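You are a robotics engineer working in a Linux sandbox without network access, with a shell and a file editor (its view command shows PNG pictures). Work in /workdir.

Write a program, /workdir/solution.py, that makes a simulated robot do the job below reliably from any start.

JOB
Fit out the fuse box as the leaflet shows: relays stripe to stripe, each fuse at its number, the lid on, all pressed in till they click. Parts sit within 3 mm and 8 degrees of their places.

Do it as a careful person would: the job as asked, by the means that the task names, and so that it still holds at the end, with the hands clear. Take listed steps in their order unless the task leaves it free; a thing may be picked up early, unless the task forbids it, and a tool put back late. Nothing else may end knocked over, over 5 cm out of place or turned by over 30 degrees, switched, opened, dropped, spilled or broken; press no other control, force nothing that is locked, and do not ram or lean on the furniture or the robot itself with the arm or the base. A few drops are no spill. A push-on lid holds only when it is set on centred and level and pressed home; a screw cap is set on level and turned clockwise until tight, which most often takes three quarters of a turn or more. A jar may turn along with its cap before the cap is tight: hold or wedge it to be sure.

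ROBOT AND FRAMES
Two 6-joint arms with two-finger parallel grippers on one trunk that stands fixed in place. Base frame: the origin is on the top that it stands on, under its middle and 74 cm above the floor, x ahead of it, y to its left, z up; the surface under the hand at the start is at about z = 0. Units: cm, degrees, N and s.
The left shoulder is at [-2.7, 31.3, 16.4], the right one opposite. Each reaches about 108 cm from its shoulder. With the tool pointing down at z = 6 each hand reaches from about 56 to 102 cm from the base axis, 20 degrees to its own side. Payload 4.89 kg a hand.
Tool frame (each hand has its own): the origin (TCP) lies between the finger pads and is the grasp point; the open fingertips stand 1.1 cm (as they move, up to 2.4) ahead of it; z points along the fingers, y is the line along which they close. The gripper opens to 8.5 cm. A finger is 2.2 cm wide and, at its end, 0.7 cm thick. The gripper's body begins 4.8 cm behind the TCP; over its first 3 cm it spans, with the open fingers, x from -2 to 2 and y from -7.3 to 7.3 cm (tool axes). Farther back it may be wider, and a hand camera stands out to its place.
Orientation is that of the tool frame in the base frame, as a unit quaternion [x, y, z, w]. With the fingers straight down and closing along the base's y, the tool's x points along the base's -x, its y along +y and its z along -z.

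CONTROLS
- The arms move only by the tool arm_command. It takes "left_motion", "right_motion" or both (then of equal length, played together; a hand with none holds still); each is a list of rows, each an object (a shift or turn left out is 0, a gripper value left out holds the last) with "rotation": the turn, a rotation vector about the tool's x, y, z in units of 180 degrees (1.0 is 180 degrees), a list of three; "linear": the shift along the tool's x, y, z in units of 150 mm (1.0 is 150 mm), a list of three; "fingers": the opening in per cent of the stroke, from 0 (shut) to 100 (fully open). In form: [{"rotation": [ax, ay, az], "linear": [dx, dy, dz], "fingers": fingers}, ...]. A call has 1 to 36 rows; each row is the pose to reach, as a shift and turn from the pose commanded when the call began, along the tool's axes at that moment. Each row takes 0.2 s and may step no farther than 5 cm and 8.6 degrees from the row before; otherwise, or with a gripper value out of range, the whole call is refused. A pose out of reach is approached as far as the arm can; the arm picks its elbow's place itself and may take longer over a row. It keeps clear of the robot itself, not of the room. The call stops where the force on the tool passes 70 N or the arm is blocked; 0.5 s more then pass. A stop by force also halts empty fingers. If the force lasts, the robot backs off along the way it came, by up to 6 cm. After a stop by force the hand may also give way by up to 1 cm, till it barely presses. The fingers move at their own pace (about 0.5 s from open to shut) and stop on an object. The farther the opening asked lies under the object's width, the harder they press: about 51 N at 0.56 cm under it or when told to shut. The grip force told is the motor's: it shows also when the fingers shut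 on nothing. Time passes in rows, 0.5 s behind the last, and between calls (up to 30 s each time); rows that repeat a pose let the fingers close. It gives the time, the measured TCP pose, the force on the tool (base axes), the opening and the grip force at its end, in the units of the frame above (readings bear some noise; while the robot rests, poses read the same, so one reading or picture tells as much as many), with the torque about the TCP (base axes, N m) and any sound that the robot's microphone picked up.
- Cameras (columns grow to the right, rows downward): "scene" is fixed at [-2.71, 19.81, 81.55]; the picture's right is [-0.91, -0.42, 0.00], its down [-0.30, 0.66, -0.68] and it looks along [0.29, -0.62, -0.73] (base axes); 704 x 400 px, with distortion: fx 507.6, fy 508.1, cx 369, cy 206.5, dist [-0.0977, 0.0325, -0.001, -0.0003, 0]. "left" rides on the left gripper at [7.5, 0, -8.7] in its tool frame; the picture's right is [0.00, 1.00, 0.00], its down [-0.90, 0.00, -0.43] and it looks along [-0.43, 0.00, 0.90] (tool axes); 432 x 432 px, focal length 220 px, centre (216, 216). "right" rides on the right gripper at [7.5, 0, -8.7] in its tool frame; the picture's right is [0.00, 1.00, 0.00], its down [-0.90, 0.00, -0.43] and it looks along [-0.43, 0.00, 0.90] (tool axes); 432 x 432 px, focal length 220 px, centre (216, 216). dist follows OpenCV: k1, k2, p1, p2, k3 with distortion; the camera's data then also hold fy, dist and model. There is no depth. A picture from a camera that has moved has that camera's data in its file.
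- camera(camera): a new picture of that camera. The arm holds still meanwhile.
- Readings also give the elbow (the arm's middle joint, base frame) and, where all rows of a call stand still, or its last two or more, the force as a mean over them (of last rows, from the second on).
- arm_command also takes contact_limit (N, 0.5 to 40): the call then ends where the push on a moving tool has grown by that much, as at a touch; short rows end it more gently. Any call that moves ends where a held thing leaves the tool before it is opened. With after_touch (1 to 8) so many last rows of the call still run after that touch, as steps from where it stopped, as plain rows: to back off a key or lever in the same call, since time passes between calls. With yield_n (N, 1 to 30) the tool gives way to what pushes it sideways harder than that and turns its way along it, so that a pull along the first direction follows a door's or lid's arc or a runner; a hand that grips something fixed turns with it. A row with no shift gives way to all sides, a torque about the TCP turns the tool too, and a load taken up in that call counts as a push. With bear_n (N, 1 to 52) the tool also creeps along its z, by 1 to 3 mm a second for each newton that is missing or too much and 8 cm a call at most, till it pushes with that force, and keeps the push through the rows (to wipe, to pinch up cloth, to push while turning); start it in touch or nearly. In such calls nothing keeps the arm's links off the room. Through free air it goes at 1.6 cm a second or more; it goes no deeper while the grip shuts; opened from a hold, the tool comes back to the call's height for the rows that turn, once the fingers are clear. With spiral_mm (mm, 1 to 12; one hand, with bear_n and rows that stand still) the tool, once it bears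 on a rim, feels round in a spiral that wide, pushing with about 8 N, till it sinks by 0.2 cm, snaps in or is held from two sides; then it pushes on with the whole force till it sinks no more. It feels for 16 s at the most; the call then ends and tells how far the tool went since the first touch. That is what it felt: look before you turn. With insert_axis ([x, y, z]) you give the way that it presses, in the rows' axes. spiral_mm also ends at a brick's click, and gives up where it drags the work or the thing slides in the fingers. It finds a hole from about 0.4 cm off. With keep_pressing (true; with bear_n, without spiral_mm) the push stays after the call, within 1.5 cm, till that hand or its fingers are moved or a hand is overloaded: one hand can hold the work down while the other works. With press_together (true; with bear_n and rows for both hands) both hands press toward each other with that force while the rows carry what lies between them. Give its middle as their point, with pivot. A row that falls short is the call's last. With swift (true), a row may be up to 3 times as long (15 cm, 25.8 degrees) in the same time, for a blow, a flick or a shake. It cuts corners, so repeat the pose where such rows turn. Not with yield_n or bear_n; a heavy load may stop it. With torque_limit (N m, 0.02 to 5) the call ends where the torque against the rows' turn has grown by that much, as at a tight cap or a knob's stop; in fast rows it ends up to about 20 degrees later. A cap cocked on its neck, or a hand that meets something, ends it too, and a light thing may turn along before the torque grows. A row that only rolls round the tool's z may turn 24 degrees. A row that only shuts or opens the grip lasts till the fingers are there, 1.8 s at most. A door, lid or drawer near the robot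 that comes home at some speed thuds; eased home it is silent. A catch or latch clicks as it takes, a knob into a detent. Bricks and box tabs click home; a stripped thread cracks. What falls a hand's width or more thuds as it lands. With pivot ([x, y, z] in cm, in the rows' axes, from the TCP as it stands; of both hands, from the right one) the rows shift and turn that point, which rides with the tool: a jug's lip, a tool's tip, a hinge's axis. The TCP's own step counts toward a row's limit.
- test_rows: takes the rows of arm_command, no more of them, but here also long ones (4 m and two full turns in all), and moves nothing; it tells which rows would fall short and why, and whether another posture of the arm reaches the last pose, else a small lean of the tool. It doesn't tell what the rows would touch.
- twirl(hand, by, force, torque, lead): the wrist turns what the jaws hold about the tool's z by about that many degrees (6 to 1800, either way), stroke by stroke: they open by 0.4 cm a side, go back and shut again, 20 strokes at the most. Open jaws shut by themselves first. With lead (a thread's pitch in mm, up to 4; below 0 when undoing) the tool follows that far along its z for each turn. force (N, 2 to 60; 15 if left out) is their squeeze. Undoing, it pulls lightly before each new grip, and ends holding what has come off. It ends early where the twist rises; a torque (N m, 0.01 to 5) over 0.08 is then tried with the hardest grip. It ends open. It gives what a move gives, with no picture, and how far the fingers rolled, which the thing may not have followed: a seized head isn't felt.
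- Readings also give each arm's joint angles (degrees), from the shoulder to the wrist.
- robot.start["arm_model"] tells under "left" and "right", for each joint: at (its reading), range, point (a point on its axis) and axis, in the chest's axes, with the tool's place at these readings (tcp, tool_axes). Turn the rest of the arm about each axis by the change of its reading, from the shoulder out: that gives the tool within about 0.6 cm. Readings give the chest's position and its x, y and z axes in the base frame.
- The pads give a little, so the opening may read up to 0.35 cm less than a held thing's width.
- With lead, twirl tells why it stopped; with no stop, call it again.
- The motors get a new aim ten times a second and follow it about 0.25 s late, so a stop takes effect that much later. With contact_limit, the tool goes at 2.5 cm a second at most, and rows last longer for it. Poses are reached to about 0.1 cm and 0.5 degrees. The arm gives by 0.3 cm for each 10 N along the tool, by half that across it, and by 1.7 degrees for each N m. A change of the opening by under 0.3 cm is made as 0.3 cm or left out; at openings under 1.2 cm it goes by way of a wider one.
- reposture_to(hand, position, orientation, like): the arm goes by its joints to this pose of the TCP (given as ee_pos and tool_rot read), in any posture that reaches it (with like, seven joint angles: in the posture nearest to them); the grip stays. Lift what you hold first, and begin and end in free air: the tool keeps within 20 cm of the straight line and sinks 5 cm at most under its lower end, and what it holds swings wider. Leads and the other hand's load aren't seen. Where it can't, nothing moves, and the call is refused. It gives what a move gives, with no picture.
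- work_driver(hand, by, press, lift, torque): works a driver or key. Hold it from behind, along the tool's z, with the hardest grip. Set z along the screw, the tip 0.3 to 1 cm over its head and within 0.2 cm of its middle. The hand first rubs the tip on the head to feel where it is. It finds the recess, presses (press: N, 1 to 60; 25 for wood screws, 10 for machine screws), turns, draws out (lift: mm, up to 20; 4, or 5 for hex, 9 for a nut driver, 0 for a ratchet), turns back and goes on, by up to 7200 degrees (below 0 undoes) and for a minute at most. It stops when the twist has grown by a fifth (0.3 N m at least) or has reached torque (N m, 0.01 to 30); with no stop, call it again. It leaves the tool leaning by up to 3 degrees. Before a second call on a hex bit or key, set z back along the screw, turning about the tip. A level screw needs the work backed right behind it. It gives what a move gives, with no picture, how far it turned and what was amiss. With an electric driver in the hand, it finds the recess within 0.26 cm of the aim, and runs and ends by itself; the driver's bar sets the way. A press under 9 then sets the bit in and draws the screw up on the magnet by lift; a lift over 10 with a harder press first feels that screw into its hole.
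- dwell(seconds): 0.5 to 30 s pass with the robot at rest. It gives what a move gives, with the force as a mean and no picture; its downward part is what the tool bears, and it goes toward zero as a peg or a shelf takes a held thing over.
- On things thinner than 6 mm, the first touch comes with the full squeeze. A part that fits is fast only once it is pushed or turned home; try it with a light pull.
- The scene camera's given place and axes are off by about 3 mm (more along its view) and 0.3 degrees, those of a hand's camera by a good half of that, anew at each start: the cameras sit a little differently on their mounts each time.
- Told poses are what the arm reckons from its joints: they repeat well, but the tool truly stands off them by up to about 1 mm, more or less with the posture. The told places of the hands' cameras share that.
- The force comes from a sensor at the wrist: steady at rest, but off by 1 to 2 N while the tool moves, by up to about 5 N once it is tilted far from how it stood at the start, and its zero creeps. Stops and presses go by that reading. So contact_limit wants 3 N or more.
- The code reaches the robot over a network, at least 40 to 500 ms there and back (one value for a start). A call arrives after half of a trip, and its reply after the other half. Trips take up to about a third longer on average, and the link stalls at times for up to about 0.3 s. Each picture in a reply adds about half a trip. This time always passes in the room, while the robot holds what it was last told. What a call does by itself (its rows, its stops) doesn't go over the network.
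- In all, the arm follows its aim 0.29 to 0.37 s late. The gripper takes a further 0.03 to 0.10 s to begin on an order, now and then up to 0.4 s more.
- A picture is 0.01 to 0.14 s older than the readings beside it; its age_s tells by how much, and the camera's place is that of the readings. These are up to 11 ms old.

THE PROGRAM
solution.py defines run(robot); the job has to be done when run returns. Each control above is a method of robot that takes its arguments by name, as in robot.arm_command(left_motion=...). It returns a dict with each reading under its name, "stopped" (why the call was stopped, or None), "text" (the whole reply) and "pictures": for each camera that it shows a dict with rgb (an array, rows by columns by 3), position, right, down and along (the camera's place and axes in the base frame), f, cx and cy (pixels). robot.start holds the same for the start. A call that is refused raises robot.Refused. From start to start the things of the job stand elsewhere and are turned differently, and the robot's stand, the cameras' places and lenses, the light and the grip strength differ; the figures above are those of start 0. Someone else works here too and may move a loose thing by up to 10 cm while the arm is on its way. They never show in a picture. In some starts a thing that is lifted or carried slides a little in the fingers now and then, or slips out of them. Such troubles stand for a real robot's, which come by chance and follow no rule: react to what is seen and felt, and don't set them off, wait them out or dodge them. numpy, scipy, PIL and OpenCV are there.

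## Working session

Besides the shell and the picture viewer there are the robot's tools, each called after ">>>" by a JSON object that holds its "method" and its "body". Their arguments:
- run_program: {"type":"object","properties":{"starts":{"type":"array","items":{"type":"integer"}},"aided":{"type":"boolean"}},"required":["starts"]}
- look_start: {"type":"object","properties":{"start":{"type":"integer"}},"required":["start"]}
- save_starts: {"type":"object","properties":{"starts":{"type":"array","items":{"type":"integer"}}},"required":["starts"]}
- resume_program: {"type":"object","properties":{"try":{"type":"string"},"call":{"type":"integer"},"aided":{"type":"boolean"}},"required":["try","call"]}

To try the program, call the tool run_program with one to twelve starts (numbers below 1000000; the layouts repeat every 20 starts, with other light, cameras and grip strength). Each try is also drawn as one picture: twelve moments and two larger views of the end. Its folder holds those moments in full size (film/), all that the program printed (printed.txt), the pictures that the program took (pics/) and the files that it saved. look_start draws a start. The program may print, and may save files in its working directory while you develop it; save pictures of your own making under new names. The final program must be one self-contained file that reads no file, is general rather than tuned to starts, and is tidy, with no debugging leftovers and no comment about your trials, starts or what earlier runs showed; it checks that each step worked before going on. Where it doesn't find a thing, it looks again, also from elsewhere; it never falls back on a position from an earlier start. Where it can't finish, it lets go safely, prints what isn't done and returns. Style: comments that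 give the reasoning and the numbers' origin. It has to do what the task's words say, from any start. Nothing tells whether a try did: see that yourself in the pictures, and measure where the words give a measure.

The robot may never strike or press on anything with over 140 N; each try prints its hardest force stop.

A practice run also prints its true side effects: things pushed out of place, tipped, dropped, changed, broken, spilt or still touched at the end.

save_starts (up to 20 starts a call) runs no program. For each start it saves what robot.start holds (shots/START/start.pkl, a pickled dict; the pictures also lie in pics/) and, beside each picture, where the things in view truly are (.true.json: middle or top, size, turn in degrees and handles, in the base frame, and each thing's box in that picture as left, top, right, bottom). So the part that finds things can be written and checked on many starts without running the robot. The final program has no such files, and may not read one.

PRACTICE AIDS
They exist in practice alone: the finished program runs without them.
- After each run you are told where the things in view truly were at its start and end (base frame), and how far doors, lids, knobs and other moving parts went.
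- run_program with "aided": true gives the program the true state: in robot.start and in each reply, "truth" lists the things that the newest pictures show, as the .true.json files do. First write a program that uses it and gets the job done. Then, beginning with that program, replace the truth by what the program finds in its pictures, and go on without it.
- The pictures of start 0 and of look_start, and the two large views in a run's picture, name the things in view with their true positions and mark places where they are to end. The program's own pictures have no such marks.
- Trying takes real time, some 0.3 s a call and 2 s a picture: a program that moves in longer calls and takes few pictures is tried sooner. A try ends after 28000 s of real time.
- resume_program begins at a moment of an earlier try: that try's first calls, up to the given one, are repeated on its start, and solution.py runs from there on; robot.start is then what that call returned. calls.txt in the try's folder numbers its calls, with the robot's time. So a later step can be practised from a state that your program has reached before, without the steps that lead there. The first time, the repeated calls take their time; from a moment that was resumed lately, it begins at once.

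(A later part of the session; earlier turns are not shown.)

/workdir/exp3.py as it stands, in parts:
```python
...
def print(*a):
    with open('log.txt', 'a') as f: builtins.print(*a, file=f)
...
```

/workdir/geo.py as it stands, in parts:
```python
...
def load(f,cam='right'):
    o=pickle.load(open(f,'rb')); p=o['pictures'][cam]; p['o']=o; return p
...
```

View /tmp/m.png

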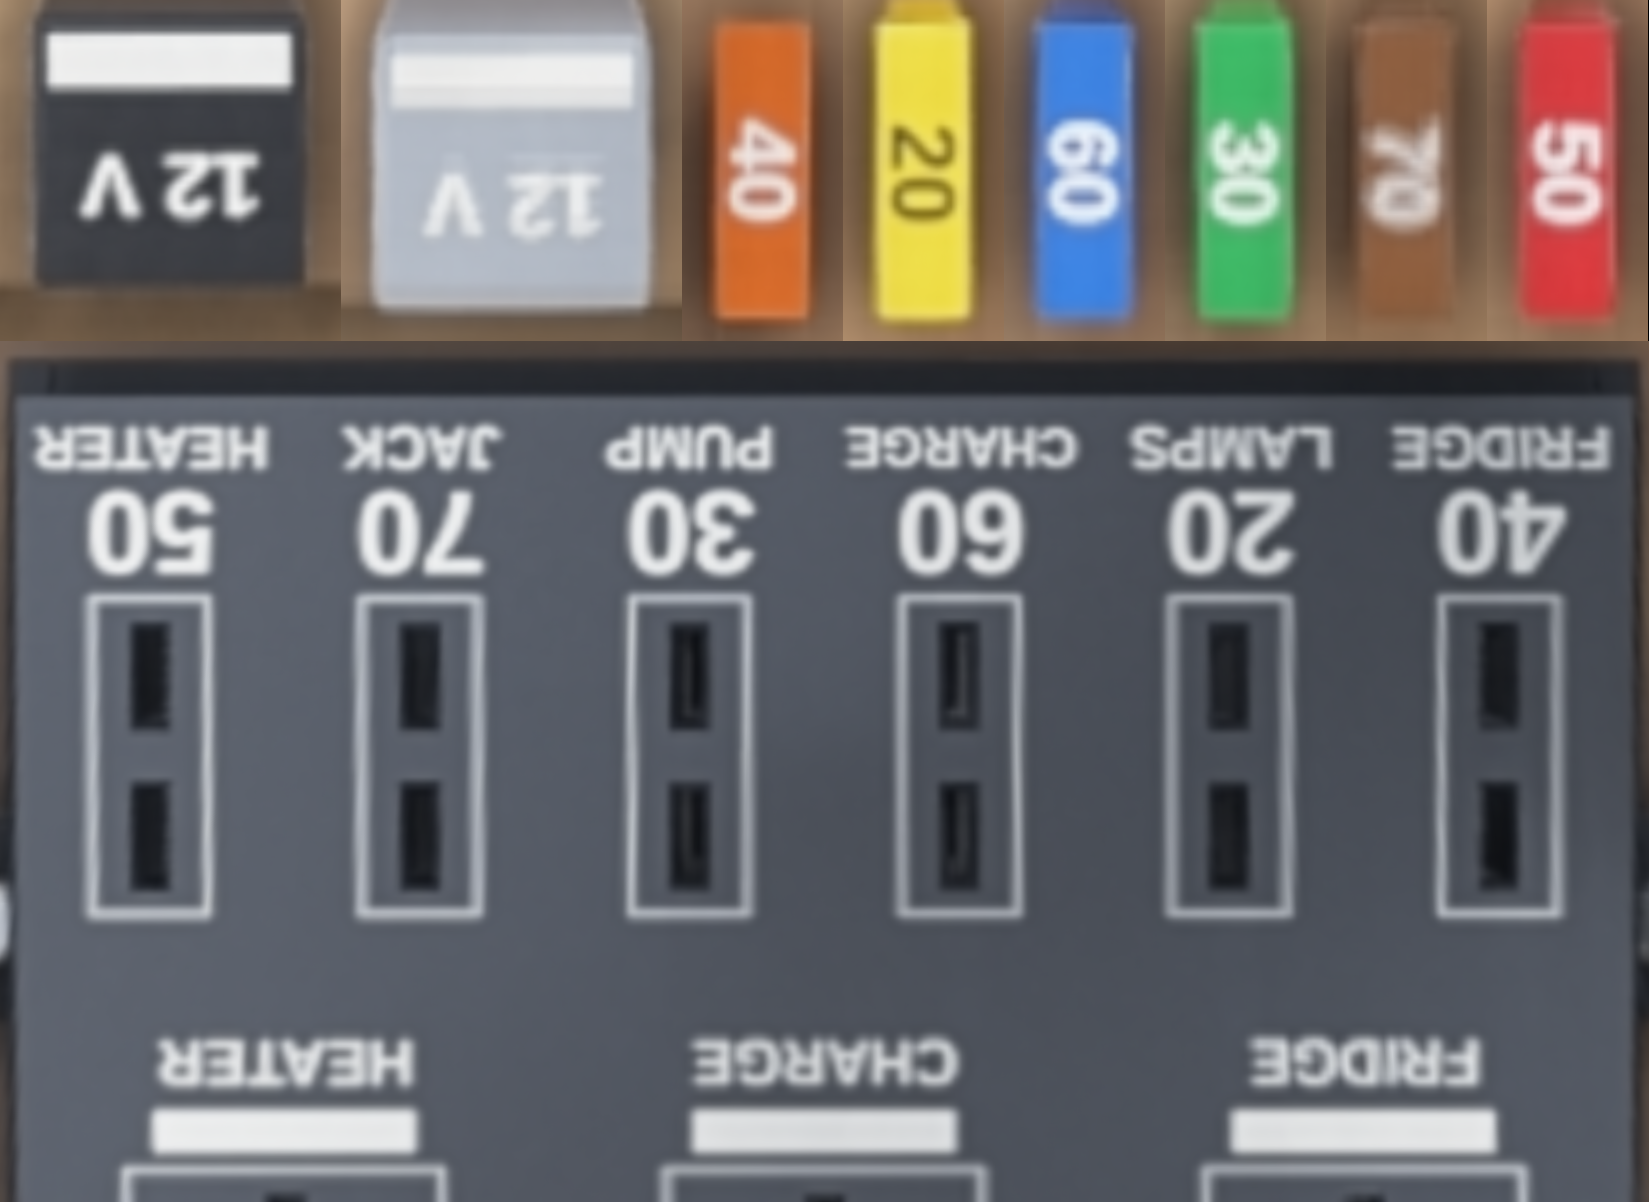

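```bash
mkdir -p /workdir/src && cd /workdir
cat > src/a_head.py <<'E'
"""Fit out the fuse box: three relays, six fuses, then the lid, each pressed in till it clicks.

The right arm does it all and sees with its hand camera. Lengths are in cm, angles in degrees and
forces in N. Poses are 4 x 4 matrices in the base frame.
"""
from dataclasses import dataclass

import cv2
import numpy as np
from scipy.ndimage import map_coordinates, maximum_filter
from scipy.optimize import least_squares, linear_sum_assignment
from scipy.spatial.transform import Rotation


# ---------------------------------------------------------------------------------------- the kit
# Sizes are measured on the kit. Where its things stand is found in the pictures.

@dataclass(frozen=True)
class Kind:
    """A kind of part. Its frame lies in the middle of its top, z up; the fingers close along y."""
    length: float    # of the top, along x
    width: float     # of the top, along y
    height: float    # from the top down to the tips of its blades, or to the lid's rim
    stored: float    # level of the top in the rack or on the table
    seated: float    # level of the top when clicked home
    depth: float     # how far under the top the middle of the pinch lies
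    gap: float       # opening of the fingers to come down round it
    let_go: float    # opening that frees it without touching the seated neighbours


RELAY = Kind(2.8, 2.8, 3.7, 4.4, 7.0, 1.0, 4.2, 4.0)
FUSE = Kind(3.0, 1.0, 3.4, 4.0, 6.6, 0.8, 2.4, 1.7)
LID = Kind(5.6, 1.6, 6.5, 6.5, 10.1, 0.7, 4.5, 4.0)    # its top is that of the handle
HANDLE_HEIGHT = 2.0

# The box's frame lies in the middle of its panel; x runs from the row of fuses to the row of relays.
PANEL_LEVEL = 4.3
PANEL_HALF = (5.8, 8.2)
RELAY_PLACES = [(3.55, 5.4 * (1 - k)) for k in range(3)]
FUSE_PLACES = [(-2.15, 2.7 * (2.5 - k)) for k in range(6)]
NUMBER_X = -4.38    # where each slot's number is printed

# The leaflet: the grey relay goes between the black ones, and both rows are filled from the left.
RELAY_ORDER = ["black relay", "grey relay", "black relay"]
# The colour code of blade fuses, as RGB in white light.
FUSE_COLOURS = {"20": (235, 215, 60), "30": (60, 185, 100), "40": (225, 110, 45),
                "50": (220, 58, 60), "60": (60, 135, 230), "70": (140, 92, 60)}
# The printed characters as pen strokes on a grid from 0 to 8: pairs of right and up.
STROKES = {"0": "48 17 04 11 40 71 84 77 48", "1": "16 58 50", "2": "06 28 68 86 64 00 80",
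           "3": "07 38 77 75 34 83 71 40 01", "4": "60 68 02 82", "5": "78 18 04 45 84 81 40 01",
           "6": "77 48 17 03 11 40 81 84 45 03", "7": "08 88 43 30", "V": "08 40 88"}


@dataclass
class Part:
    name: str
    kind: Kind
    frame: np.ndarray
    score: float


# ----------------------------------------------------------------------------------------- frames

def pose(p=(0, 0, 0), rotvec=(0, 0, 0)):
    T = np.eye(4)
    T[:3, :3] = Rotation.from_rotvec(rotvec, degrees=True).as_matrix()
    T[:3, 3] = p
    return T


def turned(p, yaw):
    return pose(p, (0, 0, yaw))


def tool_pose(p, yaw=0.0, lean=0.0):
    """Fingers down and closing along y, turned by yaw, the wrist leaning towards +x by lean."""
    return turned(p, yaw) @ pose(rotvec=(0, 180 + lean, 0))


def lifted(T, dz):
    return pose((0, 0, dz)) @ T


def at_level(T, z):
    return lifted(T, z - T[2, 3])


def inv(T):
    return np.linalg.inv(T)


def apply(T, points):
    return np.asarray(points, float) @ T[:3, :3].T + T[:3, 3]


def rotvec_of(T):
    return Rotation.from_matrix(T[:3, :3]).as_rotvec(degrees=True)


def yaw_of(T):
    return np.degrees(np.arctan2(T[1, 0], T[0, 0]))


def apart(A, B):
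    """Level distance between two frames."""
    return np.linalg.norm(A[:2, 3] - B[:2, 3])


E
cat > src/b_vision.py <<'E'
# --------------------------------------------------------------------------------------- pictures

class View:
    """A picture of the hand camera, with the pose of the tool and the opening of the fingers."""

    def __init__(self, picture, tool, opening, mount_error):
        self.rgb = cv2.GaussianBlur(picture["rgb"].astype(np.float32), (0, 0), 0.6)
        self.grey = cv2.cvtColor(self.rgb, cv2.COLOR_RGB2GRAY)
        self.tool, self.opening = tool, opening
        self.axes = np.array([picture[k] for k in ("right", "down", "along")], float).T
        self.position = picture["position"] - tool[:3, :3] @ mount_error
        self.f = picture["f"]
        self.centre = np.array([picture["cx"], picture["cy"]]) - 0.5

    def project(self, points):
        p = (points - self.position) @ self.axes
        return self.centre + self.f * p[..., :2] / np.maximum(p[..., 2:], 1e-3)

    def shows(self, points):
        """Whether points lie in the picture and clear of the gripper, which begins at row 235."""
        col, row = np.moveaxis(self.project(points), -1, 0)
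        between = abs(col - self.centre[0]) < self.f * self.opening / 2 / 12    # the tips are 12 cm off
        return (abs(col - self.centre[0]) < 205) & (row > 10) & (row < np.where(between, 330, 235))

    def plan(self, frame, half_x, half_y, step):
        """The xy plane of a frame as seen from above: rows run along x, columns along y."""
        q = self.project(apply(frame, grid(half_x, half_y, step))).astype(np.float32)
        return cv2.remap(self.rgb, q, None, cv2.INTER_LINEAR, borderMode=cv2.BORDER_REPLICATE)

    def colour(self, frame, x, y, half_x, half_y):
        return np.median(self.plan(frame @ pose((x, y, 0)), half_x, half_y, 0.05), (0, 1))


def ticks(half, step):
    return np.arange(-round(half / step), round(half / step) + 1) * step


def grid(half_x, half_y, step):
    return np.stack(np.broadcast_arrays(ticks(half_x, step)[:, None], ticks(half_y, step), 0.0), -1)


def fit_edges(view, frame, edges, spans, signed=True):
    """Shift and turn a frame, within spans of x, y, z and yaw, till its edges lie on the picture's.

    Signed edges are brighter on their left in the picture; others may be any change of colour.
    Returns the frame and the slope across each edge, in grey levels per pixel.
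    """
    image = view.grey if signed else view.rgb
    slopes = [cv2.Sobel(image, cv2.CV_32F, *order) / 8 for order in ((1, 0), (0, 1))]
    points = np.array([np.linspace(a, b, 12)[1:-1] for a, b in edges])
    spans, steps = np.array(spans, float), np.array([0.06, 0.06, 0.06, 2.0])    # about a pixel each
    for _ in range(3):
        trials = np.stack(np.meshgrid(*map(ticks, spans, steps)), -1).reshape(-1, 4)
        turns = Rotation.from_euler("z", trials[:, 3:], degrees=True).as_matrix()
        q = view.project(apply(frame, np.einsum("nij,epj->nepi", turns, points) + trials[:, None, None, :3]))
        run = q[:, :, -1] - q[:, :, 0]
        run /= np.linalg.norm(run, axis=-1, keepdims=True)
        flat = q.reshape(len(q), -1, 2).astype(np.float32)
        dx, dy = (cv2.remap(s, flat, None, cv2.INTER_LINEAR).reshape(*q.shape[:3], -1).mean(2) for s in slopes)
        across = dx * run[..., 1:] - dy * run[..., :1]
        across = np.maximum(across[..., 0], 0) if signed else np.linalg.norm(across, axis=-1)
        best = np.sqrt(across).sum(1).argmax()    # the root keeps one strong edge from outvoting the rest
        frame = frame @ turned(trials[best, :3], trials[best, 3])
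        spans, steps = np.minimum(spans, steps), steps / 3
    return frame, across[best]


def mount_error(view):
    """How far the camera's told place is off, in tool axes, judged by the fully open finger pads.

    Each pad shows a light side face at x = 1.1, from 4.37 to 4.88 off the middle and back to
    z = -2.6. Three of its edges border on the dark gripper, so the background doesn't matter.
    """
    edges = []
    for side in (1, -1):
        line = [(1.1, side * y, z) for y, z in ((4.88, -0.6), (4.88, -2.6), (4.37, -2.6), (4.37, 0.8))][::-side]
        edges += zip(line, line[1:])
    pads, slopes = fit_edges(view, view.tool, edges, (0.7, 0.7, 0.7, 0))
    return (inv(view.tool) @ pads)[:3, 3] if slopes.min() > 2 else None


# --------------------------------------------------------------------------------- printed patterns

def lettering(text, height, x=0.0, y=0.0, yaw=0.0):
    """Pen lines, with their width, of bold text centred on (x, y). At yaw 0 it reads along +x."""
    pen, pitch = 0.2 * height, 0.78 * height
    lines = []
    for k, character in enumerate(text):
        unit = np.array([(int(a), int(b), 4) for a, b in STROKES[character].split()]) / 8 - 0.5
        line = unit * (0.68 * height - pen, height - pen, 0) + ((k - (len(text) - 1) / 2) * pitch, 0, 0)
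        lines.append((apply(turned((x, y, 0), yaw), line)[:, :2], pen))
    return lines


def paint(half_x, half_y, step, lines=(), bars=()):
    """Draw pen lines and bars (x, y, half x, half y) as View.plan would show them."""
    fine = 5
    points = grid(half_x, half_y, step)
    canvas = np.zeros((len(points) * fine, points.shape[1] * fine), np.uint8)

    def pixels(p):
        return np.round((np.array(p) - points[0, 0, :2]) / step * fine + fine // 2).astype(np.int32)[:, ::-1]

    for line, pen in lines:
        cv2.polylines(canvas, [pixels(line)], False, 1, max(1, round(pen / step * fine)))
    for x, y, a, b in bars:
        cv2.rectangle(canvas, *pixels([(x - a, y - b), (x + a, y + b)]).tolist(), 1, -1)
    blurred = cv2.GaussianBlur(canvas.astype(np.float32), (0, 0), 0.06 / step * fine)    # the lens's blur
    return blurred[fine // 2::fine, fine // 2::fine]


def fuse_top(step, number=None):
    """A fuse's top. With no number it is the mean of all six, both ways round."""
    if number is None:
        mean = np.mean([fuse_top(step, n) for n in FUSE_COLOURS], 0)
        return (mean + mean[::-1, ::-1]) / 2
    return paint(1.35, 0.4, step, lettering(number, 0.7))


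def relay_top(step):
    """A relay's top: the stripe at -x, then "12 V"."""
    text = lettering("12", 0.65, 0.35, 0.42, -90) + lettering("V", 0.7, 0.35, -0.6, -90)
    return paint(1.3, 1.2, step, text, [(-0.9, 0, 0.28, 1.22)])


def handle_top(step):
    """The lid's handle, with a margin of lid round it."""
    return paint(LID.length / 2 + 1.2, LID.width / 2 + 1.2, step, bars=[(0, 0, LID.length / 2, LID.width / 2)])


def likeness(plan, pattern):
    """At each point, the share of the colours' variance that the pattern explains, from 0 to 1.

    That doesn't change with the light or the ink. Five grey levels of noise keep blank areas out.
    """
    unit = (pattern - pattern.mean()) / pattern.std() / pattern.size
    size = pattern.shape[::-1]
    variance = cv2.blur(plan * plan, size) - cv2.blur(plan, size) ** 2
    return (cv2.filter2D(plan, -1, unit) ** 2).sum(-1) / (variance + 5 ** 2).sum(-1)


def matches(view, around, reach, yaws, pattern, step, count=1):
    """The best places of a pattern in the plane of a frame, within reach of it, as (score, frame)."""
    margin = np.array(pattern.shape) // 2
    points = grid(reach, reach, step)
    found = []
    for yaw in yaws:
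        frame = around @ turned((0, 0, 0), yaw)
        plan = view.plan(frame, *(points[-1, -1, :2] + margin * step), step)
        score = likeness(plan, pattern)[margin[0]:-margin[0], margin[1]:-margin[1]]
        peaks = np.argwhere((score == maximum_filter(score, 7)) & (score > 0.1))
        peaks = peaks[view.shows(apply(frame, points[tuple(peaks.T)]))]
        peaks = sorted(map(tuple, peaks), key=lambda peak: -score[peak])[:count]
        found += [(float(score[peak]), frame @ pose(points[peak])) for peak in peaks]
    best = []
    for score, frame in sorted(found, key=lambda match: -match[0]):
        if len(best) < count and all(apart(frame, other) > 1.5 for _, other in best):
            best.append((score, frame))
    return best


# ---------------------------------------------------------------------------------------- the parts

def fuse_at(view, frame):
    """The fuse whose top lies about at frame: colour and print both have to fit one number."""
    body = (view.colour(frame, 1.0, 0, 0.25, 0.25) + view.colour(frame, -1.0, 0, 0.25, 0.25)) / 2
    hue_error = {n: np.linalg.norm(body / (body.sum() + 1) - np.divide(c, sum(c))) for n, c in FUSE_COLOURS.items()}
    number = min(hue_error, key=hue_error.get)
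    yaws = np.r_[ticks(8, 4), 180 + ticks(8, 4)]
    found = matches(view, frame, 0.3, yaws, fuse_top(0.03, number), 0.03)
    if not found or hue_error[number] > 0.15:
        return None
    score, frame = found[0]
    # The print is short, so the long edges tell the turn better.
    sides = [((-1.5, y, 0), (1.5, y, 0)) for y in (-0.49, 0.49)]
    frame, slopes = fit_edges(view, frame, sides, (0, 0.12, 0, 6), signed=False)
    return Part(f"fuse {number}", FUSE, frame, score) if score > 0.5 and slopes.min() > 2 else None


def relay_at(view, frame):
    """The relay whose top lies about at frame. Black is a third as bright as the stripe, grey 3/4."""
    found = matches(view, frame, 0.3, ticks(7, 1), relay_top(0.03), 0.03)
    if not found or found[0][0] < 0.6:
        return None
    score, frame = found[0]
    shade = view.colour(frame, 1.0, 0, 0.15, 1.0).mean() / (view.colour(frame, -0.9, 0, 0.15, 1.0).mean() + 1)
    return Part("black relay" if shade < 0.5 else "grey relay", RELAY, frame, score) if shade < 1 else None


def lid_at(view, frame):
    """The lid whose handle lies about at frame. The lid is clear, so only its dark handle counts."""
    a, b = LID.length / 2, LID.width / 2
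    corners = np.array([(x, y, z) for x in (-a, a) for y in (-b, b) for z in (0, -HANDLE_HEIGHT)])
    hull = cv2.convexHull(view.project(apply(frame, corners)).astype(np.float32), returnPoints=False)[:, 0]
    outline = [(corners[i], corners[j]) for i, j in zip(hull, np.roll(hull, -1)) if abs(i - j) > 1]
    frame, slopes = fit_edges(view, frame, outline, (1.0, 1.0, 0, 8))
    shade = view.colour(frame, 0, 0, 2.0, 0.5).mean()
    score = np.sort(slopes)[1] / (shade + 1)
    return Part("lid", LID, frame, score) if slopes.min() > 2 and score > 0.1 else None


# For each kind: the pattern to search for, the turn after which it repeats, and the closer test.
FINDERS = {RELAY: (relay_top, 360, relay_at), FUSE: (fuse_top, 180, fuse_at), LID: (handle_top, 180, lid_at)}


def find_parts(view, kind, around, reach):
    """All parts of a kind whose tops lie at the level of a frame and within reach of it, best first."""
    pattern, period, part_at = FINDERS[kind]
    step = 0.2 if kind is LID else 0.1
    rough = matches(view, around, reach, np.arange(0, period, 10), pattern(step), step, count=15)
    parts = [part_at(view, frame) for score, frame in rough if score > 0.35]
    return sorted(filter(None, parts), key=lambda part: -part.score)


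E
cat > t.py <<'E'
import pickle,time,sys
exec(open('/workdir/src/a_head.py').read()); exec(open('/workdir/src/b_vision.py').read())
np.set_printoptions(precision=2,suppress=True,linewidth=200)
def ld(f,err=np.zeros(3)):
    o=pickle.load(open(f,'rb')); r=o['reading']
    T=np.eye(4);T[:3,:3]=Rotation.from_quat(r['right_tool_rot']).as_matrix();T[:3,3]=r['right_ee_pos']
    v=View(o['pictures']['right'],T,r['right_width'],o.get('err',err)); v.o=o; return v
_m={}
def lc(s,n,run='009'):
    d=f'/workdir/runs/{run}_start{s}'
    if d not in _m: _m[d]=mount_error(ld(d+'/s0.pkl'))
    return ld(f'{d}/{n}.pkl',_m[d])
def sh(p): return f"{p.name}({p.frame[0,3]:.2f},{p.frame[1,3]:.2f},{yaw_of(p.frame):.1f}|{p.score:.2f})"
E
cat > /tmp/a.py <<'E'
exec(open('/workdir/t.py').read())
for s in range(2,14):
    t=time.time()
    v=lc(s,'s0'); print(s,_m[f'/workdir/runs/009_start{s}'],[ (t['centre'],t['yaw']) for t in v.o['truth'] if 'lid' in t['name']])
    for n in ('s0','s1','s2'):
        v=lc(s,n)
        out=[]
        for k in (RELAY,FUSE,LID):
            out+=find_parts(v,k,turned((v.tool[0,3]-6,v.tool[1,3],k.stored),0),22)
        print('   ',n,' '.join(map(sh,out)))
    print('   t',round(time.time()-t,1))
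E
python3 /tmp/a.py
```

```text
2 [-0.05 -0.41 -0.12] [([32.4, -67.6, 3.3], -91.0)]
    s0 black relay(14.43,-62.62,0.0|0.90) black relay(14.46,-68.59,0.0|0.90) black relay(32.39,-50.42,1.0|0.64) black relay(33.29,-67.06,180.0|0.60) fuse 70(38.94,-57.34,171.3|0.66) fuse 70(17.92,-72.89,171.3|0.54) lid(32.31,-67.62,90.0|0.49)
    s1 black relay(14.53,-62.61,0.0|0.90) black relay(32.47,-50.38,1.0|0.71) black relay(32.47,-44.92,1.0|0.68) black relay(32.47,-39.55,1.0|0.65) black relay(43.02,-47.04,58.0|0.64) black relay(41.39,-44.75,-11.0|0.64) black relay(41.82,-42.69,-13.0|0.62) black relay(42.75,-38.59,-12.0|0.61) black relay(42.29,-40.64,-13.0|0.61) fuse 70(23.04,-27.52,-1.3|0.81) fuse 30(16.85,-22.78,0.2|0.79) fuse 70(43.83,-34.89,-106.7|0.63) fuse 70(16.84,-27.54,0.0|0.61) fuse 70(39.50,-55.17,-173.6|0.60) fuse 70(37.28,-43.51,-16.2|0.56)
    s2 fuse 60(23.12,-22.49,0.0|0.85) fuse 30(16.95,-22.48,-0.7|0.85) fuse 50(23.09,-17.83,4.7|0.85) fuse 70(23.12,-27.20,0.9|0.84) fuse 40(16.96,-27.28,-1.8|0.83) fuse 70(16.29,-17.82,77.1|0.61) fuse 70(17.93,-17.78,92.7|0.58) fuse 70(22.37,-31.85,-90.0|0.56)
   t 12.8
3 [ 0.38 -0.15 -0.03] [([28.2, -70.8, 3.3], -70.0)]
    s0 black relay(14.41,-62.51,0.0|0.90) black relay(14.44,-68.51,0.0|0.90) grey relay(14.47,-74.51,0.0|0.79) black relay(32.41,-50.31,1.0|0.66) grey relay(24.09,-73.62,18.0|0.64) black relay(23.74,-51.75,180.0|0.62) grey relay(22.06,-73.60,-160.0|0.60) fuse 70(38.99,-56.99,167.6|0.63) fuse 70(38.94,-58.98,-12.7|0.59) fuse 70(37.18,-57.81,89.3|0.55) lid(28.10,-70.80,110.0|0.26)
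    s1 black relay(14.46,-62.50,0.0|0.88) black relay(32.49,-44.84,0.0|0.67) black relay(32.46,-50.24,1.0|0.66) black relay(42.97,-46.99,58.0|0.65) black relay(32.52,-39.47,0.0|0.63) black relay(41.46,-44.52,-12.0|0.62) black relay(41.75,-43.06,-12.0|0.62) black relay(42.21,-41.05,-13.0|0.61) black relay(23.76,-43.64,180.0|0.60) fuse 70(23.03,-27.36,-1.6|0.83) fuse 60(23.07,-22.55,-179.6|0.76) fuse 70(39.44,-55.51,-173.8|0.65) fuse 70(16.83,-27.34,-0.7|0.63)
    s2 black relay(23.81,-38.18,179.0|0.62) fuse 70(23.08,-27.23,2.9|0.88) fuse 30(16.88,-22.48,0.4|0.88) fuse 50(23.07,-17.71,-1.8|0.88) fuse 60(23.07,-22.48,0.4|0.87) fuse 40(16.88,-27.24,2.4|0.82) fuse 70(15.92,-17.75,-93.6|0.58) fuse 70(17.92,-17.77,91.3|0.58)
   t 12.9
4 [ 0.01 -0.27 -0.34] [([28.3, -68.9, 3.3], -69.0)]
    s0 black relay(14.47,-68.47,0.0|0.89) black relay(14.47,-62.47,0.0|0.89) grey relay(14.47,-74.47,0.0|0.85) grey relay(12.67,-68.50,180.0|0.65) black relay(32.44,-44.97,3.0|0.63) grey relay(23.91,-71.05,19.0|0.63) grey relay(13.93,-88.30,0.0|0.61) black relay(32.47,-50.31,1.0|0.61) grey relay(22.49,-72.61,-161.0|0.60) fuse 70(39.06,-57.07,165.3|0.56) lid(28.17,-68.81,110.2|0.32)
    s1 black relay(14.47,-62.41,0.0|0.90) black relay(32.47,-44.85,1.0|0.64) black relay(23.80,-51.68,180.0|0.63) black relay(42.95,-47.00,58.0|0.62) black relay(32.50,-39.48,1.0|0.62) black relay(32.50,-50.25,1.0|0.61) fuse 70(23.10,-27.38,-1.6|0.78) fuse 60(23.10,-22.61,-0.7|0.76) fuse 70(16.91,-27.39,-0.4|0.63) fuse 70(43.87,-34.82,-106.7|0.60)
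    s2 fuse 30(16.92,-22.51,-0.4|0.85) fuse 60(23.08,-22.52,-0.2|0.85) fuse 50(23.08,-17.76,-1.1|0.83) fuse 70(23.09,-27.27,0.7|0.82) fuse 40(16.92,-27.26,-1.1|0.80) fuse 70(16.05,-17.80,83.3|0.61) fuse 70(17.95,-17.82,86.7|0.59)
   t 12.9
5 [-0.09  0.13 -0.23] [([25.6, -71.5, 3.3], -95.0)]
    s0 black relay(14.64,-62.57,0.0|0.92) black relay(14.64,-68.54,0.0|0.92) grey relay(14.64,-74.53,0.0|0.87) grey relay(12.84,-68.57,180.0|0.67) grey relay(21.31,-65.37,-4.0|0.67) grey relay(21.27,-67.34,1.0|0.65) black relay(19.51,-64.50,175.0|0.64) black relay(32.61,-50.40,1.0|0.64) grey relay(19.47,-86.37,90.0|0.62) black relay(23.94,-51.87,180.0|0.61) grey relay(23.71,-86.37,89.0|0.61) grey relay(12.81,-74.54,180.0|0.61) grey relay(12.84,-62.63,-179.0|0.60) lid(25.65,-71.54,85.1|0.26)
    s1 black relay(14.65,-62.39,0.0|0.91) black relay(32.62,-39.46,1.0|0.69) black relay(32.62,-44.86,1.0|0.68) black relay(32.62,-50.23,1.0|0.65) black relay(43.18,-47.02,58.0|0.64) grey relay(21.62,-64.39,1.0|0.64) black relay(41.59,-44.67,-12.0|0.62) black relay(48.36,-45.28,168.0|0.62) black relay(43.12,-37.92,-13.0|0.62) black relay(41.91,-43.23,-13.0|0.62) black relay(23.95,-51.69,180.0|0.61) fuse 70(23.29,-27.39,0.2|0.87) fuse 60(23.30,-22.58,0.9|0.84) fuse 70(39.58,-55.43,-173.1|0.68) fuse 70(17.12,-27.36,0.0|0.64) fuse 70(40.71,-44.40,-18.7|0.59)
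    s2 fuse 70(23.23,-27.16,0.0|0.92) fuse 30(17.06,-22.47,0.7|0.91) fuse 50(23.26,-17.70,1.6|0.90) fuse 60(23.23,-22.49,0.0|0.90) fuse 40(17.06,-27.20,0.0|0.86) fuse 70(16.13,-17.71,88.4|0.61) fuse 70(17.84,-17.61,-86.0|0.59)
   t 12.6
6 [-0.07 -0.03  0.25] [([31.3, -68.9, 3.3], -87.0)]
    s0 black relay(14.59,-68.55,0.0|0.90) black relay(14.59,-62.55,0.0|0.90) grey relay(14.62,-74.55,0.0|0.67) fuse 70(39.21,-57.18,171.3|0.64) fuse 70(39.22,-58.64,179.3|0.61) fuse 70(18.20,-75.32,-160.0|0.53) lid(31.37,-68.88,92.9|0.37)
    s1 black relay(14.59,-62.52,0.0|0.90) black relay(43.18,-47.02,58.0|0.65) black relay(41.48,-45.21,-12.0|0.64) black relay(32.59,-39.49,1.0|0.63) grey relay(23.89,-51.72,180.0|0.63) black relay(42.97,-38.50,-13.0|0.62) black relay(42.05,-42.60,-13.0|0.62) black relay(48.32,-45.23,168.0|0.62) grey relay(12.76,-62.52,180.0|0.61) black relay(23.89,-43.65,180.0|0.61) fuse 70(23.20,-27.40,0.2|0.84) fuse 30(17.04,-22.61,0.2|0.80) fuse 70(17.03,-27.37,0.2|0.61) fuse 70(39.55,-55.47,9.3|0.60) fuse 70(16.42,-31.44,73.8|0.59)
    s2 fuse 30(16.99,-22.52,0.0|0.88) fuse 70(23.19,-27.22,-4.0|0.87) fuse 60(23.19,-22.50,0.4|0.87) fuse 50(23.19,-17.78,0.4|0.86) fuse 40(16.99,-27.22,-2.0|0.83) fuse 70(16.05,-17.74,80.7|0.59) fuse 70(16.60,-29.54,90.7|0.58) fuse 70(26.32,-20.54,-175.1|0.55) fuse 70(18.05,-17.84,109.8|0.53)
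   t 13.4
7 [-0.26  0.15  0.11] [([27.1, -71.3, 3.3], -75.0)]
    s0 black relay(14.60,-62.59,1.0|0.90) grey relay(14.63,-68.56,0.0|0.85) black relay(32.56,-50.30,1.0|0.65) fuse 70(39.16,-57.04,169.3|0.60) fuse 70(39.07,-60.99,-12.7|0.57) fuse 70(18.28,-72.42,174.7|0.55) lid(27.16,-71.31,104.7|0.34)
    s1 grey relay(14.68,-62.53,0.0|0.86) black relay(43.16,-46.99,58.0|0.65) grey relay(32.58,-44.86,1.0|0.64) black relay(41.53,-44.78,-11.0|0.64) black relay(48.25,-45.26,168.0|0.62) grey relay(23.94,-51.73,180.0|0.61) grey relay(32.61,-39.49,1.0|0.61) black relay(42.09,-42.21,-12.0|0.61) black relay(42.70,-39.48,-13.0|0.61) black relay(43.17,-37.43,-13.0|0.61) fuse 70(23.15,-27.45,0.7|0.80) fuse 70(26.91,-27.65,172.7|0.59) fuse 70(16.95,-27.47,-0.7|0.58) fuse 70(17.50,-62.79,178.4|0.55)
    s2 fuse 50(23.18,-17.63,2.2|0.85) fuse 60(23.18,-22.52,1.1|0.84) fuse 30(17.01,-22.51,0.0|0.83) fuse 70(23.21,-27.30,3.3|0.82) fuse 70(17.10,-27.28,177.3|0.67) fuse 70(16.71,-29.60,89.3|0.57)
   t 13.7
8 [0.22 0.26 0.07] [([30.8, -69.3, 3.3], -83.0)]
    s0 black relay(14.65,-68.58,0.0|0.93) black relay(14.65,-62.61,0.0|0.91) black relay(32.68,-50.38,1.0|0.70) grey relay(37.55,-60.70,180.0|0.65) black relay(43.28,-65.24,92.0|0.64) fuse 70(38.98,-58.17,-177.3|0.67) fuse 70(39.02,-56.87,-8.0|0.65) fuse 70(38.82,-63.58,-14.7|0.58) lid(30.94,-69.39,96.7|0.24)
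    s1 black relay(14.66,-62.52,0.0|0.91) black relay(32.70,-44.92,1.0|0.66) black relay(43.10,-48.82,55.0|0.66) black relay(41.58,-46.35,-14.0|0.66) black relay(32.67,-50.32,1.0|0.65) black relay(32.70,-39.52,1.0|0.64) grey relay(25.76,-65.54,11.0|0.64) black relay(42.04,-44.50,-14.0|0.64) grey relay(23.93,-65.76,-169.0|0.60) fuse 70(23.27,-27.44,-0.2|0.84) fuse 70(17.10,-27.44,-1.1|0.65) fuse 70(16.14,-31.35,-105.3|0.59) fuse 70(40.77,-45.74,-26.7|0.59) fuse 70(17.45,-58.99,88.7|0.52)
    s2 fuse 50(23.23,-17.69,3.8|0.90) fuse 30(17.06,-22.48,-0.7|0.87) fuse 70(23.23,-27.43,-0.4|0.86) fuse 60(23.23,-22.53,-0.7|0.84) fuse 40(17.06,-27.26,0.2|0.82) fuse 70(16.11,-17.80,86.2|0.59) fuse 70(22.59,-32.03,-108.2|0.58)
   t 13.2
9 [ 0.25  0.13 -0.15] [([29.7, -72.7, 3.3], -104.0)]
    s0 black relay(14.43,-62.55,0.0|0.93) black relay(14.44,-68.55,1.0|0.92) grey relay(14.47,-74.55,0.0|0.84) black relay(32.42,-44.85,3.0|0.69) black relay(32.41,-50.25,1.0|0.67) grey relay(12.67,-68.58,180.0|0.65) grey relay(12.60,-62.58,-179.0|0.63) fuse 70(39.08,-58.61,175.6|0.59) fuse 70(38.98,-61.09,-12.7|0.58) lid(29.69,-72.70,74.9|0.39)
    s1 black relay(14.58,-62.49,0.0|0.92) black relay(32.52,-50.23,1.0|0.68) black relay(32.51,-44.82,1.0|0.67) black relay(32.55,-39.46,1.0|0.66) black relay(43.10,-46.95,58.0|0.65) black relay(41.41,-45.10,-11.0|0.64) black relay(42.89,-38.43,-13.0|0.62) black relay(48.20,-45.21,168.0|0.62) black relay(41.82,-43.17,-13.0|0.62) black relay(42.43,-40.48,-13.0|0.62) fuse 70(23.10,-27.32,-0.7|0.87) fuse 70(16.88,-27.33,-0.4|0.63) fuse 70(39.48,-55.40,4.7|0.63) fuse 70(40.73,-43.69,-5.8|0.59) fuse 70(15.98,-31.29,-100.7|0.58) fuse 70(26.90,-28.72,177.3|0.57)
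    s2 fuse 70(23.21,-27.20,7.1|0.92) fuse 50(23.18,-17.64,-0.7|0.90) fuse 30(17.01,-22.48,0.0|0.90) fuse 60(23.18,-22.41,-0.4|0.89) fuse 40(17.01,-27.19,-0.2|0.85) fuse 70(16.00,-17.65,84.0|0.57) fuse 70(17.92,-17.59,-83.3|0.56) fuse 70(26.34,-20.47,-175.3|0.56)
   t 12.8
10 [ 0.08  0.09 -0.35] [([25.8, -71.0, 3.3], -94.0)]
    s0 black relay(14.46,-62.50,0.0|0.87) black relay(14.49,-68.50,0.0|0.85) grey relay(14.49,-74.54,0.0|0.72) grey relay(12.26,-88.54,180.0|0.64) grey relay(21.26,-67.55,1.0|0.62) grey relay(14.12,-88.41,0.0|0.60) lid(25.85,-70.94,86.2|0.28)
    s1 black relay(14.47,-62.53,0.0|0.87) grey relay(21.73,-64.17,5.0|0.63) black relay(32.54,-44.90,1.0|0.61) black relay(32.54,-39.53,0.0|0.61) black relay(43.09,-46.58,59.0|0.61) black relay(48.20,-44.75,167.0|0.61) black relay(23.81,-51.76,180.0|0.60) fuse 70(23.11,-27.42,0.7|0.76) fuse 60(23.11,-22.63,179.6|0.75) fuse 70(39.51,-55.40,-12.4|0.62) fuse 70(16.91,-27.40,-0.4|0.62) fuse 70(17.37,-62.37,-179.3|0.55)
    s2 fuse 30(16.99,-22.47,-1.6|0.82) fuse 50(23.15,-17.72,2.0|0.81) fuse 60(23.15,-22.52,0.0|0.80) fuse 70(23.16,-27.27,1.6|0.77) fuse 40(16.96,-27.25,-0.7|0.76) fuse 70(15.99,-17.68,-98.7|0.61) fuse 70(18.02,-17.74,97.3|0.56) fuse 70(16.69,-29.56,93.3|0.51)
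   t 13.0
11 [ 0.2   0.17 -0.03] [([29.0, -72.0, 3.3], -65.0)]
    s0 black relay(14.40,-62.45,0.0|0.93) black relay(14.40,-68.45,0.0|0.92) grey relay(14.41,-74.45,0.0|0.86) grey relay(8.83,-90.32,179.0|0.65) grey relay(37.54,-60.42,180.0|0.65) black relay(13.87,-88.29,0.0|0.64) grey relay(37.54,-62.65,180.0|0.64) black relay(32.44,-50.26,1.0|0.64) grey relay(8.84,-88.35,180.0|0.62) black relay(12.04,-88.32,-179.0|0.60) fuse 70(39.00,-56.96,175.6|0.63) lid(28.92,-71.96,114.0|0.26)
    s1 black relay(14.39,-62.46,0.0|0.93) black relay(42.92,-47.00,58.0|0.65) black relay(32.43,-39.46,1.0|0.64) black relay(41.40,-44.66,-12.0|0.63) black relay(41.82,-42.66,-13.0|0.62) black relay(42.88,-37.98,-13.0|0.62) black relay(44.62,-48.08,58.0|0.62) black relay(32.43,-50.23,2.0|0.62) black relay(32.43,-44.82,1.0|0.61) fuse 70(23.08,-27.33,0.2|0.90) fuse 60(23.07,-22.52,-0.7|0.82) fuse 70(16.86,-27.27,0.0|0.63) fuse 70(39.39,-55.40,-173.3|0.63) fuse 70(15.98,-31.24,-109.3|0.58) fuse 70(43.25,-34.72,-77.8|0.56) fuse 70(23.91,-30.32,90.0|0.55)
    s2 fuse 70(23.09,-27.39,-8.0|0.92) fuse 50(23.09,-17.67,2.2|0.92) fuse 30(16.89,-22.42,0.2|0.90) fuse 60(23.09,-22.44,-0.7|0.90) fuse 40(16.89,-27.22,-0.2|0.86) fuse 70(15.93,-17.68,-98.0|0.64) fuse 70(17.87,-17.61,-94.4|0.63) fuse 70(22.99,-31.95,-95.1|0.61)
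   t 12.7
12 [ 0.27 -0.26 -0.05] [([27.2, -69.3, 3.3], -99.0)]
    s0 black relay(14.51,-62.60,0.0|0.92) black relay(14.51,-68.57,0.0|0.90) grey relay(14.51,-74.57,0.0|0.81) black relay(32.51,-50.47,1.0|0.68) grey relay(37.67,-61.64,180.0|0.68) grey relay(12.68,-68.60,180.0|0.62) grey relay(8.84,-89.87,179.0|0.60) fuse 70(39.11,-57.22,169.3|0.66) lid(27.17,-69.33,80.7|0.28)
    s1 black relay(14.47,-62.52,0.0|0.90) black relay(43.03,-47.13,58.0|0.65) black relay(32.50,-39.58,1.0|0.64) black relay(41.44,-44.86,-11.0|0.63) black relay(23.80,-51.78,180.0|0.63) black relay(32.53,-44.95,2.0|0.62) black relay(32.53,-50.32,1.0|0.61) black relay(42.02,-42.16,-13.0|0.61) grey relay(31.51,-67.17,-49.0|0.61) black relay(23.83,-43.72,180.0|0.60) grey relay(34.24,-67.17,-7.0|0.60) fuse 30(17.01,-22.76,-0.7|0.83) fuse 70(23.15,-27.52,0.7|0.83) fuse 60(23.17,-22.76,-0.7|0.79) fuse 70(17.00,-27.50,0.4|0.62) fuse 70(43.58,-34.86,-90.0|0.61) fuse 70(15.93,-31.28,-133.3|0.61)
    s2 fuse 30(16.96,-22.52,-0.4|0.89) fuse 50(23.13,-17.79,-0.9|0.87) fuse 60(23.13,-22.50,2.0|0.87) fuse 70(23.13,-27.26,-5.3|0.86) fuse 40(16.96,-27.27,0.2|0.82) fuse 70(18.01,-17.84,92.7|0.61) fuse 70(16.01,-17.81,84.4|0.60)
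   t 12.6
13 [-0.04  0.04  0.12] [([29.3, -68.1, 3.3], -104.0)]
    s0 black relay(14.44,-62.49,0.0|0.93) black relay(14.44,-68.46,0.0|0.91) grey relay(14.47,-74.49,0.0|0.77) grey relay(8.76,-90.32,179.0|0.66) black relay(13.84,-88.36,-1.0|0.63) black relay(32.47,-50.35,1.0|0.63) grey relay(12.64,-62.49,180.0|0.62) grey relay(12.64,-68.49,180.0|0.62) grey relay(37.60,-59.98,179.0|0.62) grey relay(8.77,-88.39,180.0|0.61) fuse 70(39.05,-57.23,-173.3|0.64) fuse 70(17.78,-66.46,-2.7|0.52) lid(29.22,-68.15,76.2|0.30)
    s1 black relay(14.45,-62.45,0.0|0.90) black relay(32.45,-39.45,1.0|0.69) black relay(32.45,-44.85,0.0|0.69) black relay(32.45,-50.22,1.0|0.68) black relay(42.96,-46.98,58.0|0.64) black relay(41.43,-44.66,-12.0|0.62) black relay(44.67,-48.09,58.0|0.61) black relay(41.99,-42.02,-13.0|0.60) black relay(42.45,-40.00,-13.0|0.60) fuse 70(23.12,-27.37,-1.3|0.85) fuse 30(16.94,-22.56,-0.7|0.83) fuse 60(23.14,-22.59,0.0|0.81) fuse 70(16.92,-27.34,0.2|0.62) fuse 70(39.38,-55.24,-15.8|0.61) fuse 70(43.65,-34.78,-94.2|0.61) fuse 70(15.99,-31.25,-109.3|0.57)
    s2 fuse 30(16.92,-22.43,-0.2|0.88) fuse 60(23.08,-22.43,-0.0|0.87) fuse 70(23.08,-27.25,0.7|0.86) fuse 50(23.11,-17.74,-0.9|0.86) fuse 40(16.92,-27.24,2.0|0.83) fuse 70(17.91,-17.79,91.3|0.64) fuse 70(16.04,-17.76,85.6|0.63)
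   t 12.2
```

```bash
cd /workdir && cat > /tmp/a.py <<'E'
exec(open('/workdir/t.py').read())
rows=[]
def im(v,T,a,b): return np.clip(v.plan(T,a,b,.025),0,255).astype(np.uint8)[...,::-1]
for s in (2,7,8,4):
    v=lc(s,'s0'); r=[im(v,turned((14.5,-68.5,4.4),0),3,8.5)]
    for y in (-62.5,-68.5,-74.5):
        print(s,y,[(round(a,2)) for a,b in matches(v,turned((14.5,y,4.4),0),.5,[0],relay_top(.1),.1)],[(round(a,2)) for a,b in matches(v,turned((14.5,y,4.4),0),.3,[0],relay_top(.03),.03)])
    v=lc(s,'s2'); r.append(im(v,turned((16.9,-22.5,4.),0),3,7))
    for y,n in ((-17.7,'20'),(-27.3,'40')):
        print(s,y,[(round(a,2)) for a,b in matches(v,turned((16.9,y,4.),0),.5,[0],fuse_top(.1),.1)],[(round(a,2)) for a,b in matches(v,turned((16.9,y,4.),0),.3,[0],fuse_top(.03,n),.03)])
    v=lc(s,'s1'); r.append(im(v,turned((16.9,-25,4.),0),3,4.5))
    rows.append(np.hstack(r))
w=rows[0].shape[1]
P=[relay_top(.01),fuse_top(.01)]+[fuse_top(.01,n) for n in FUSE_COLOURS]
P=np.hstack([np.pad(p,((0,280-p.shape[0]),(0,10)),constant_values=.5) for p in P]); P=np.pad(P,((0,0),(0,w-P.shape[1])))
rows.append(np.repeat((P*255).astype(np.uint8)[...,None],3,2))
cv2.imwrite('/tmp/m.png',np.vstack(rows))
E
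python3 /tmp/a.py
```

```text
2 -62.5 [0.86] [0.91]
2 -68.5 [0.89] [0.91]
2 -74.5 [0.58] [0.73]
2 -17.7 [0.38] [0.74]
2 -27.3 [0.84] [0.83]
7 -62.5 [0.89] [0.9]
7 -68.5 [0.84] [0.85]
7 -74.5 [0.42] [0.38]
7 -17.7 [0.39] [0.68]
7 -27.3 [0.81] [0.83]
8 -62.5 [0.88] [0.91]
8 -68.5 [0.87] [0.93]
8 -74.5 [0.57] [0.65]
8 -17.7 [0.42] [0.71]
8 -27.3 [0.8] [0.83]
4 -62.5 [0.86] [0.89]
4 -68.5 [0.86] [0.89]
4 -74.5 [0.81] [0.85]
4 -17.7 [0.28] [0.54]
4 -27.3 [0.82] [0.8]
```

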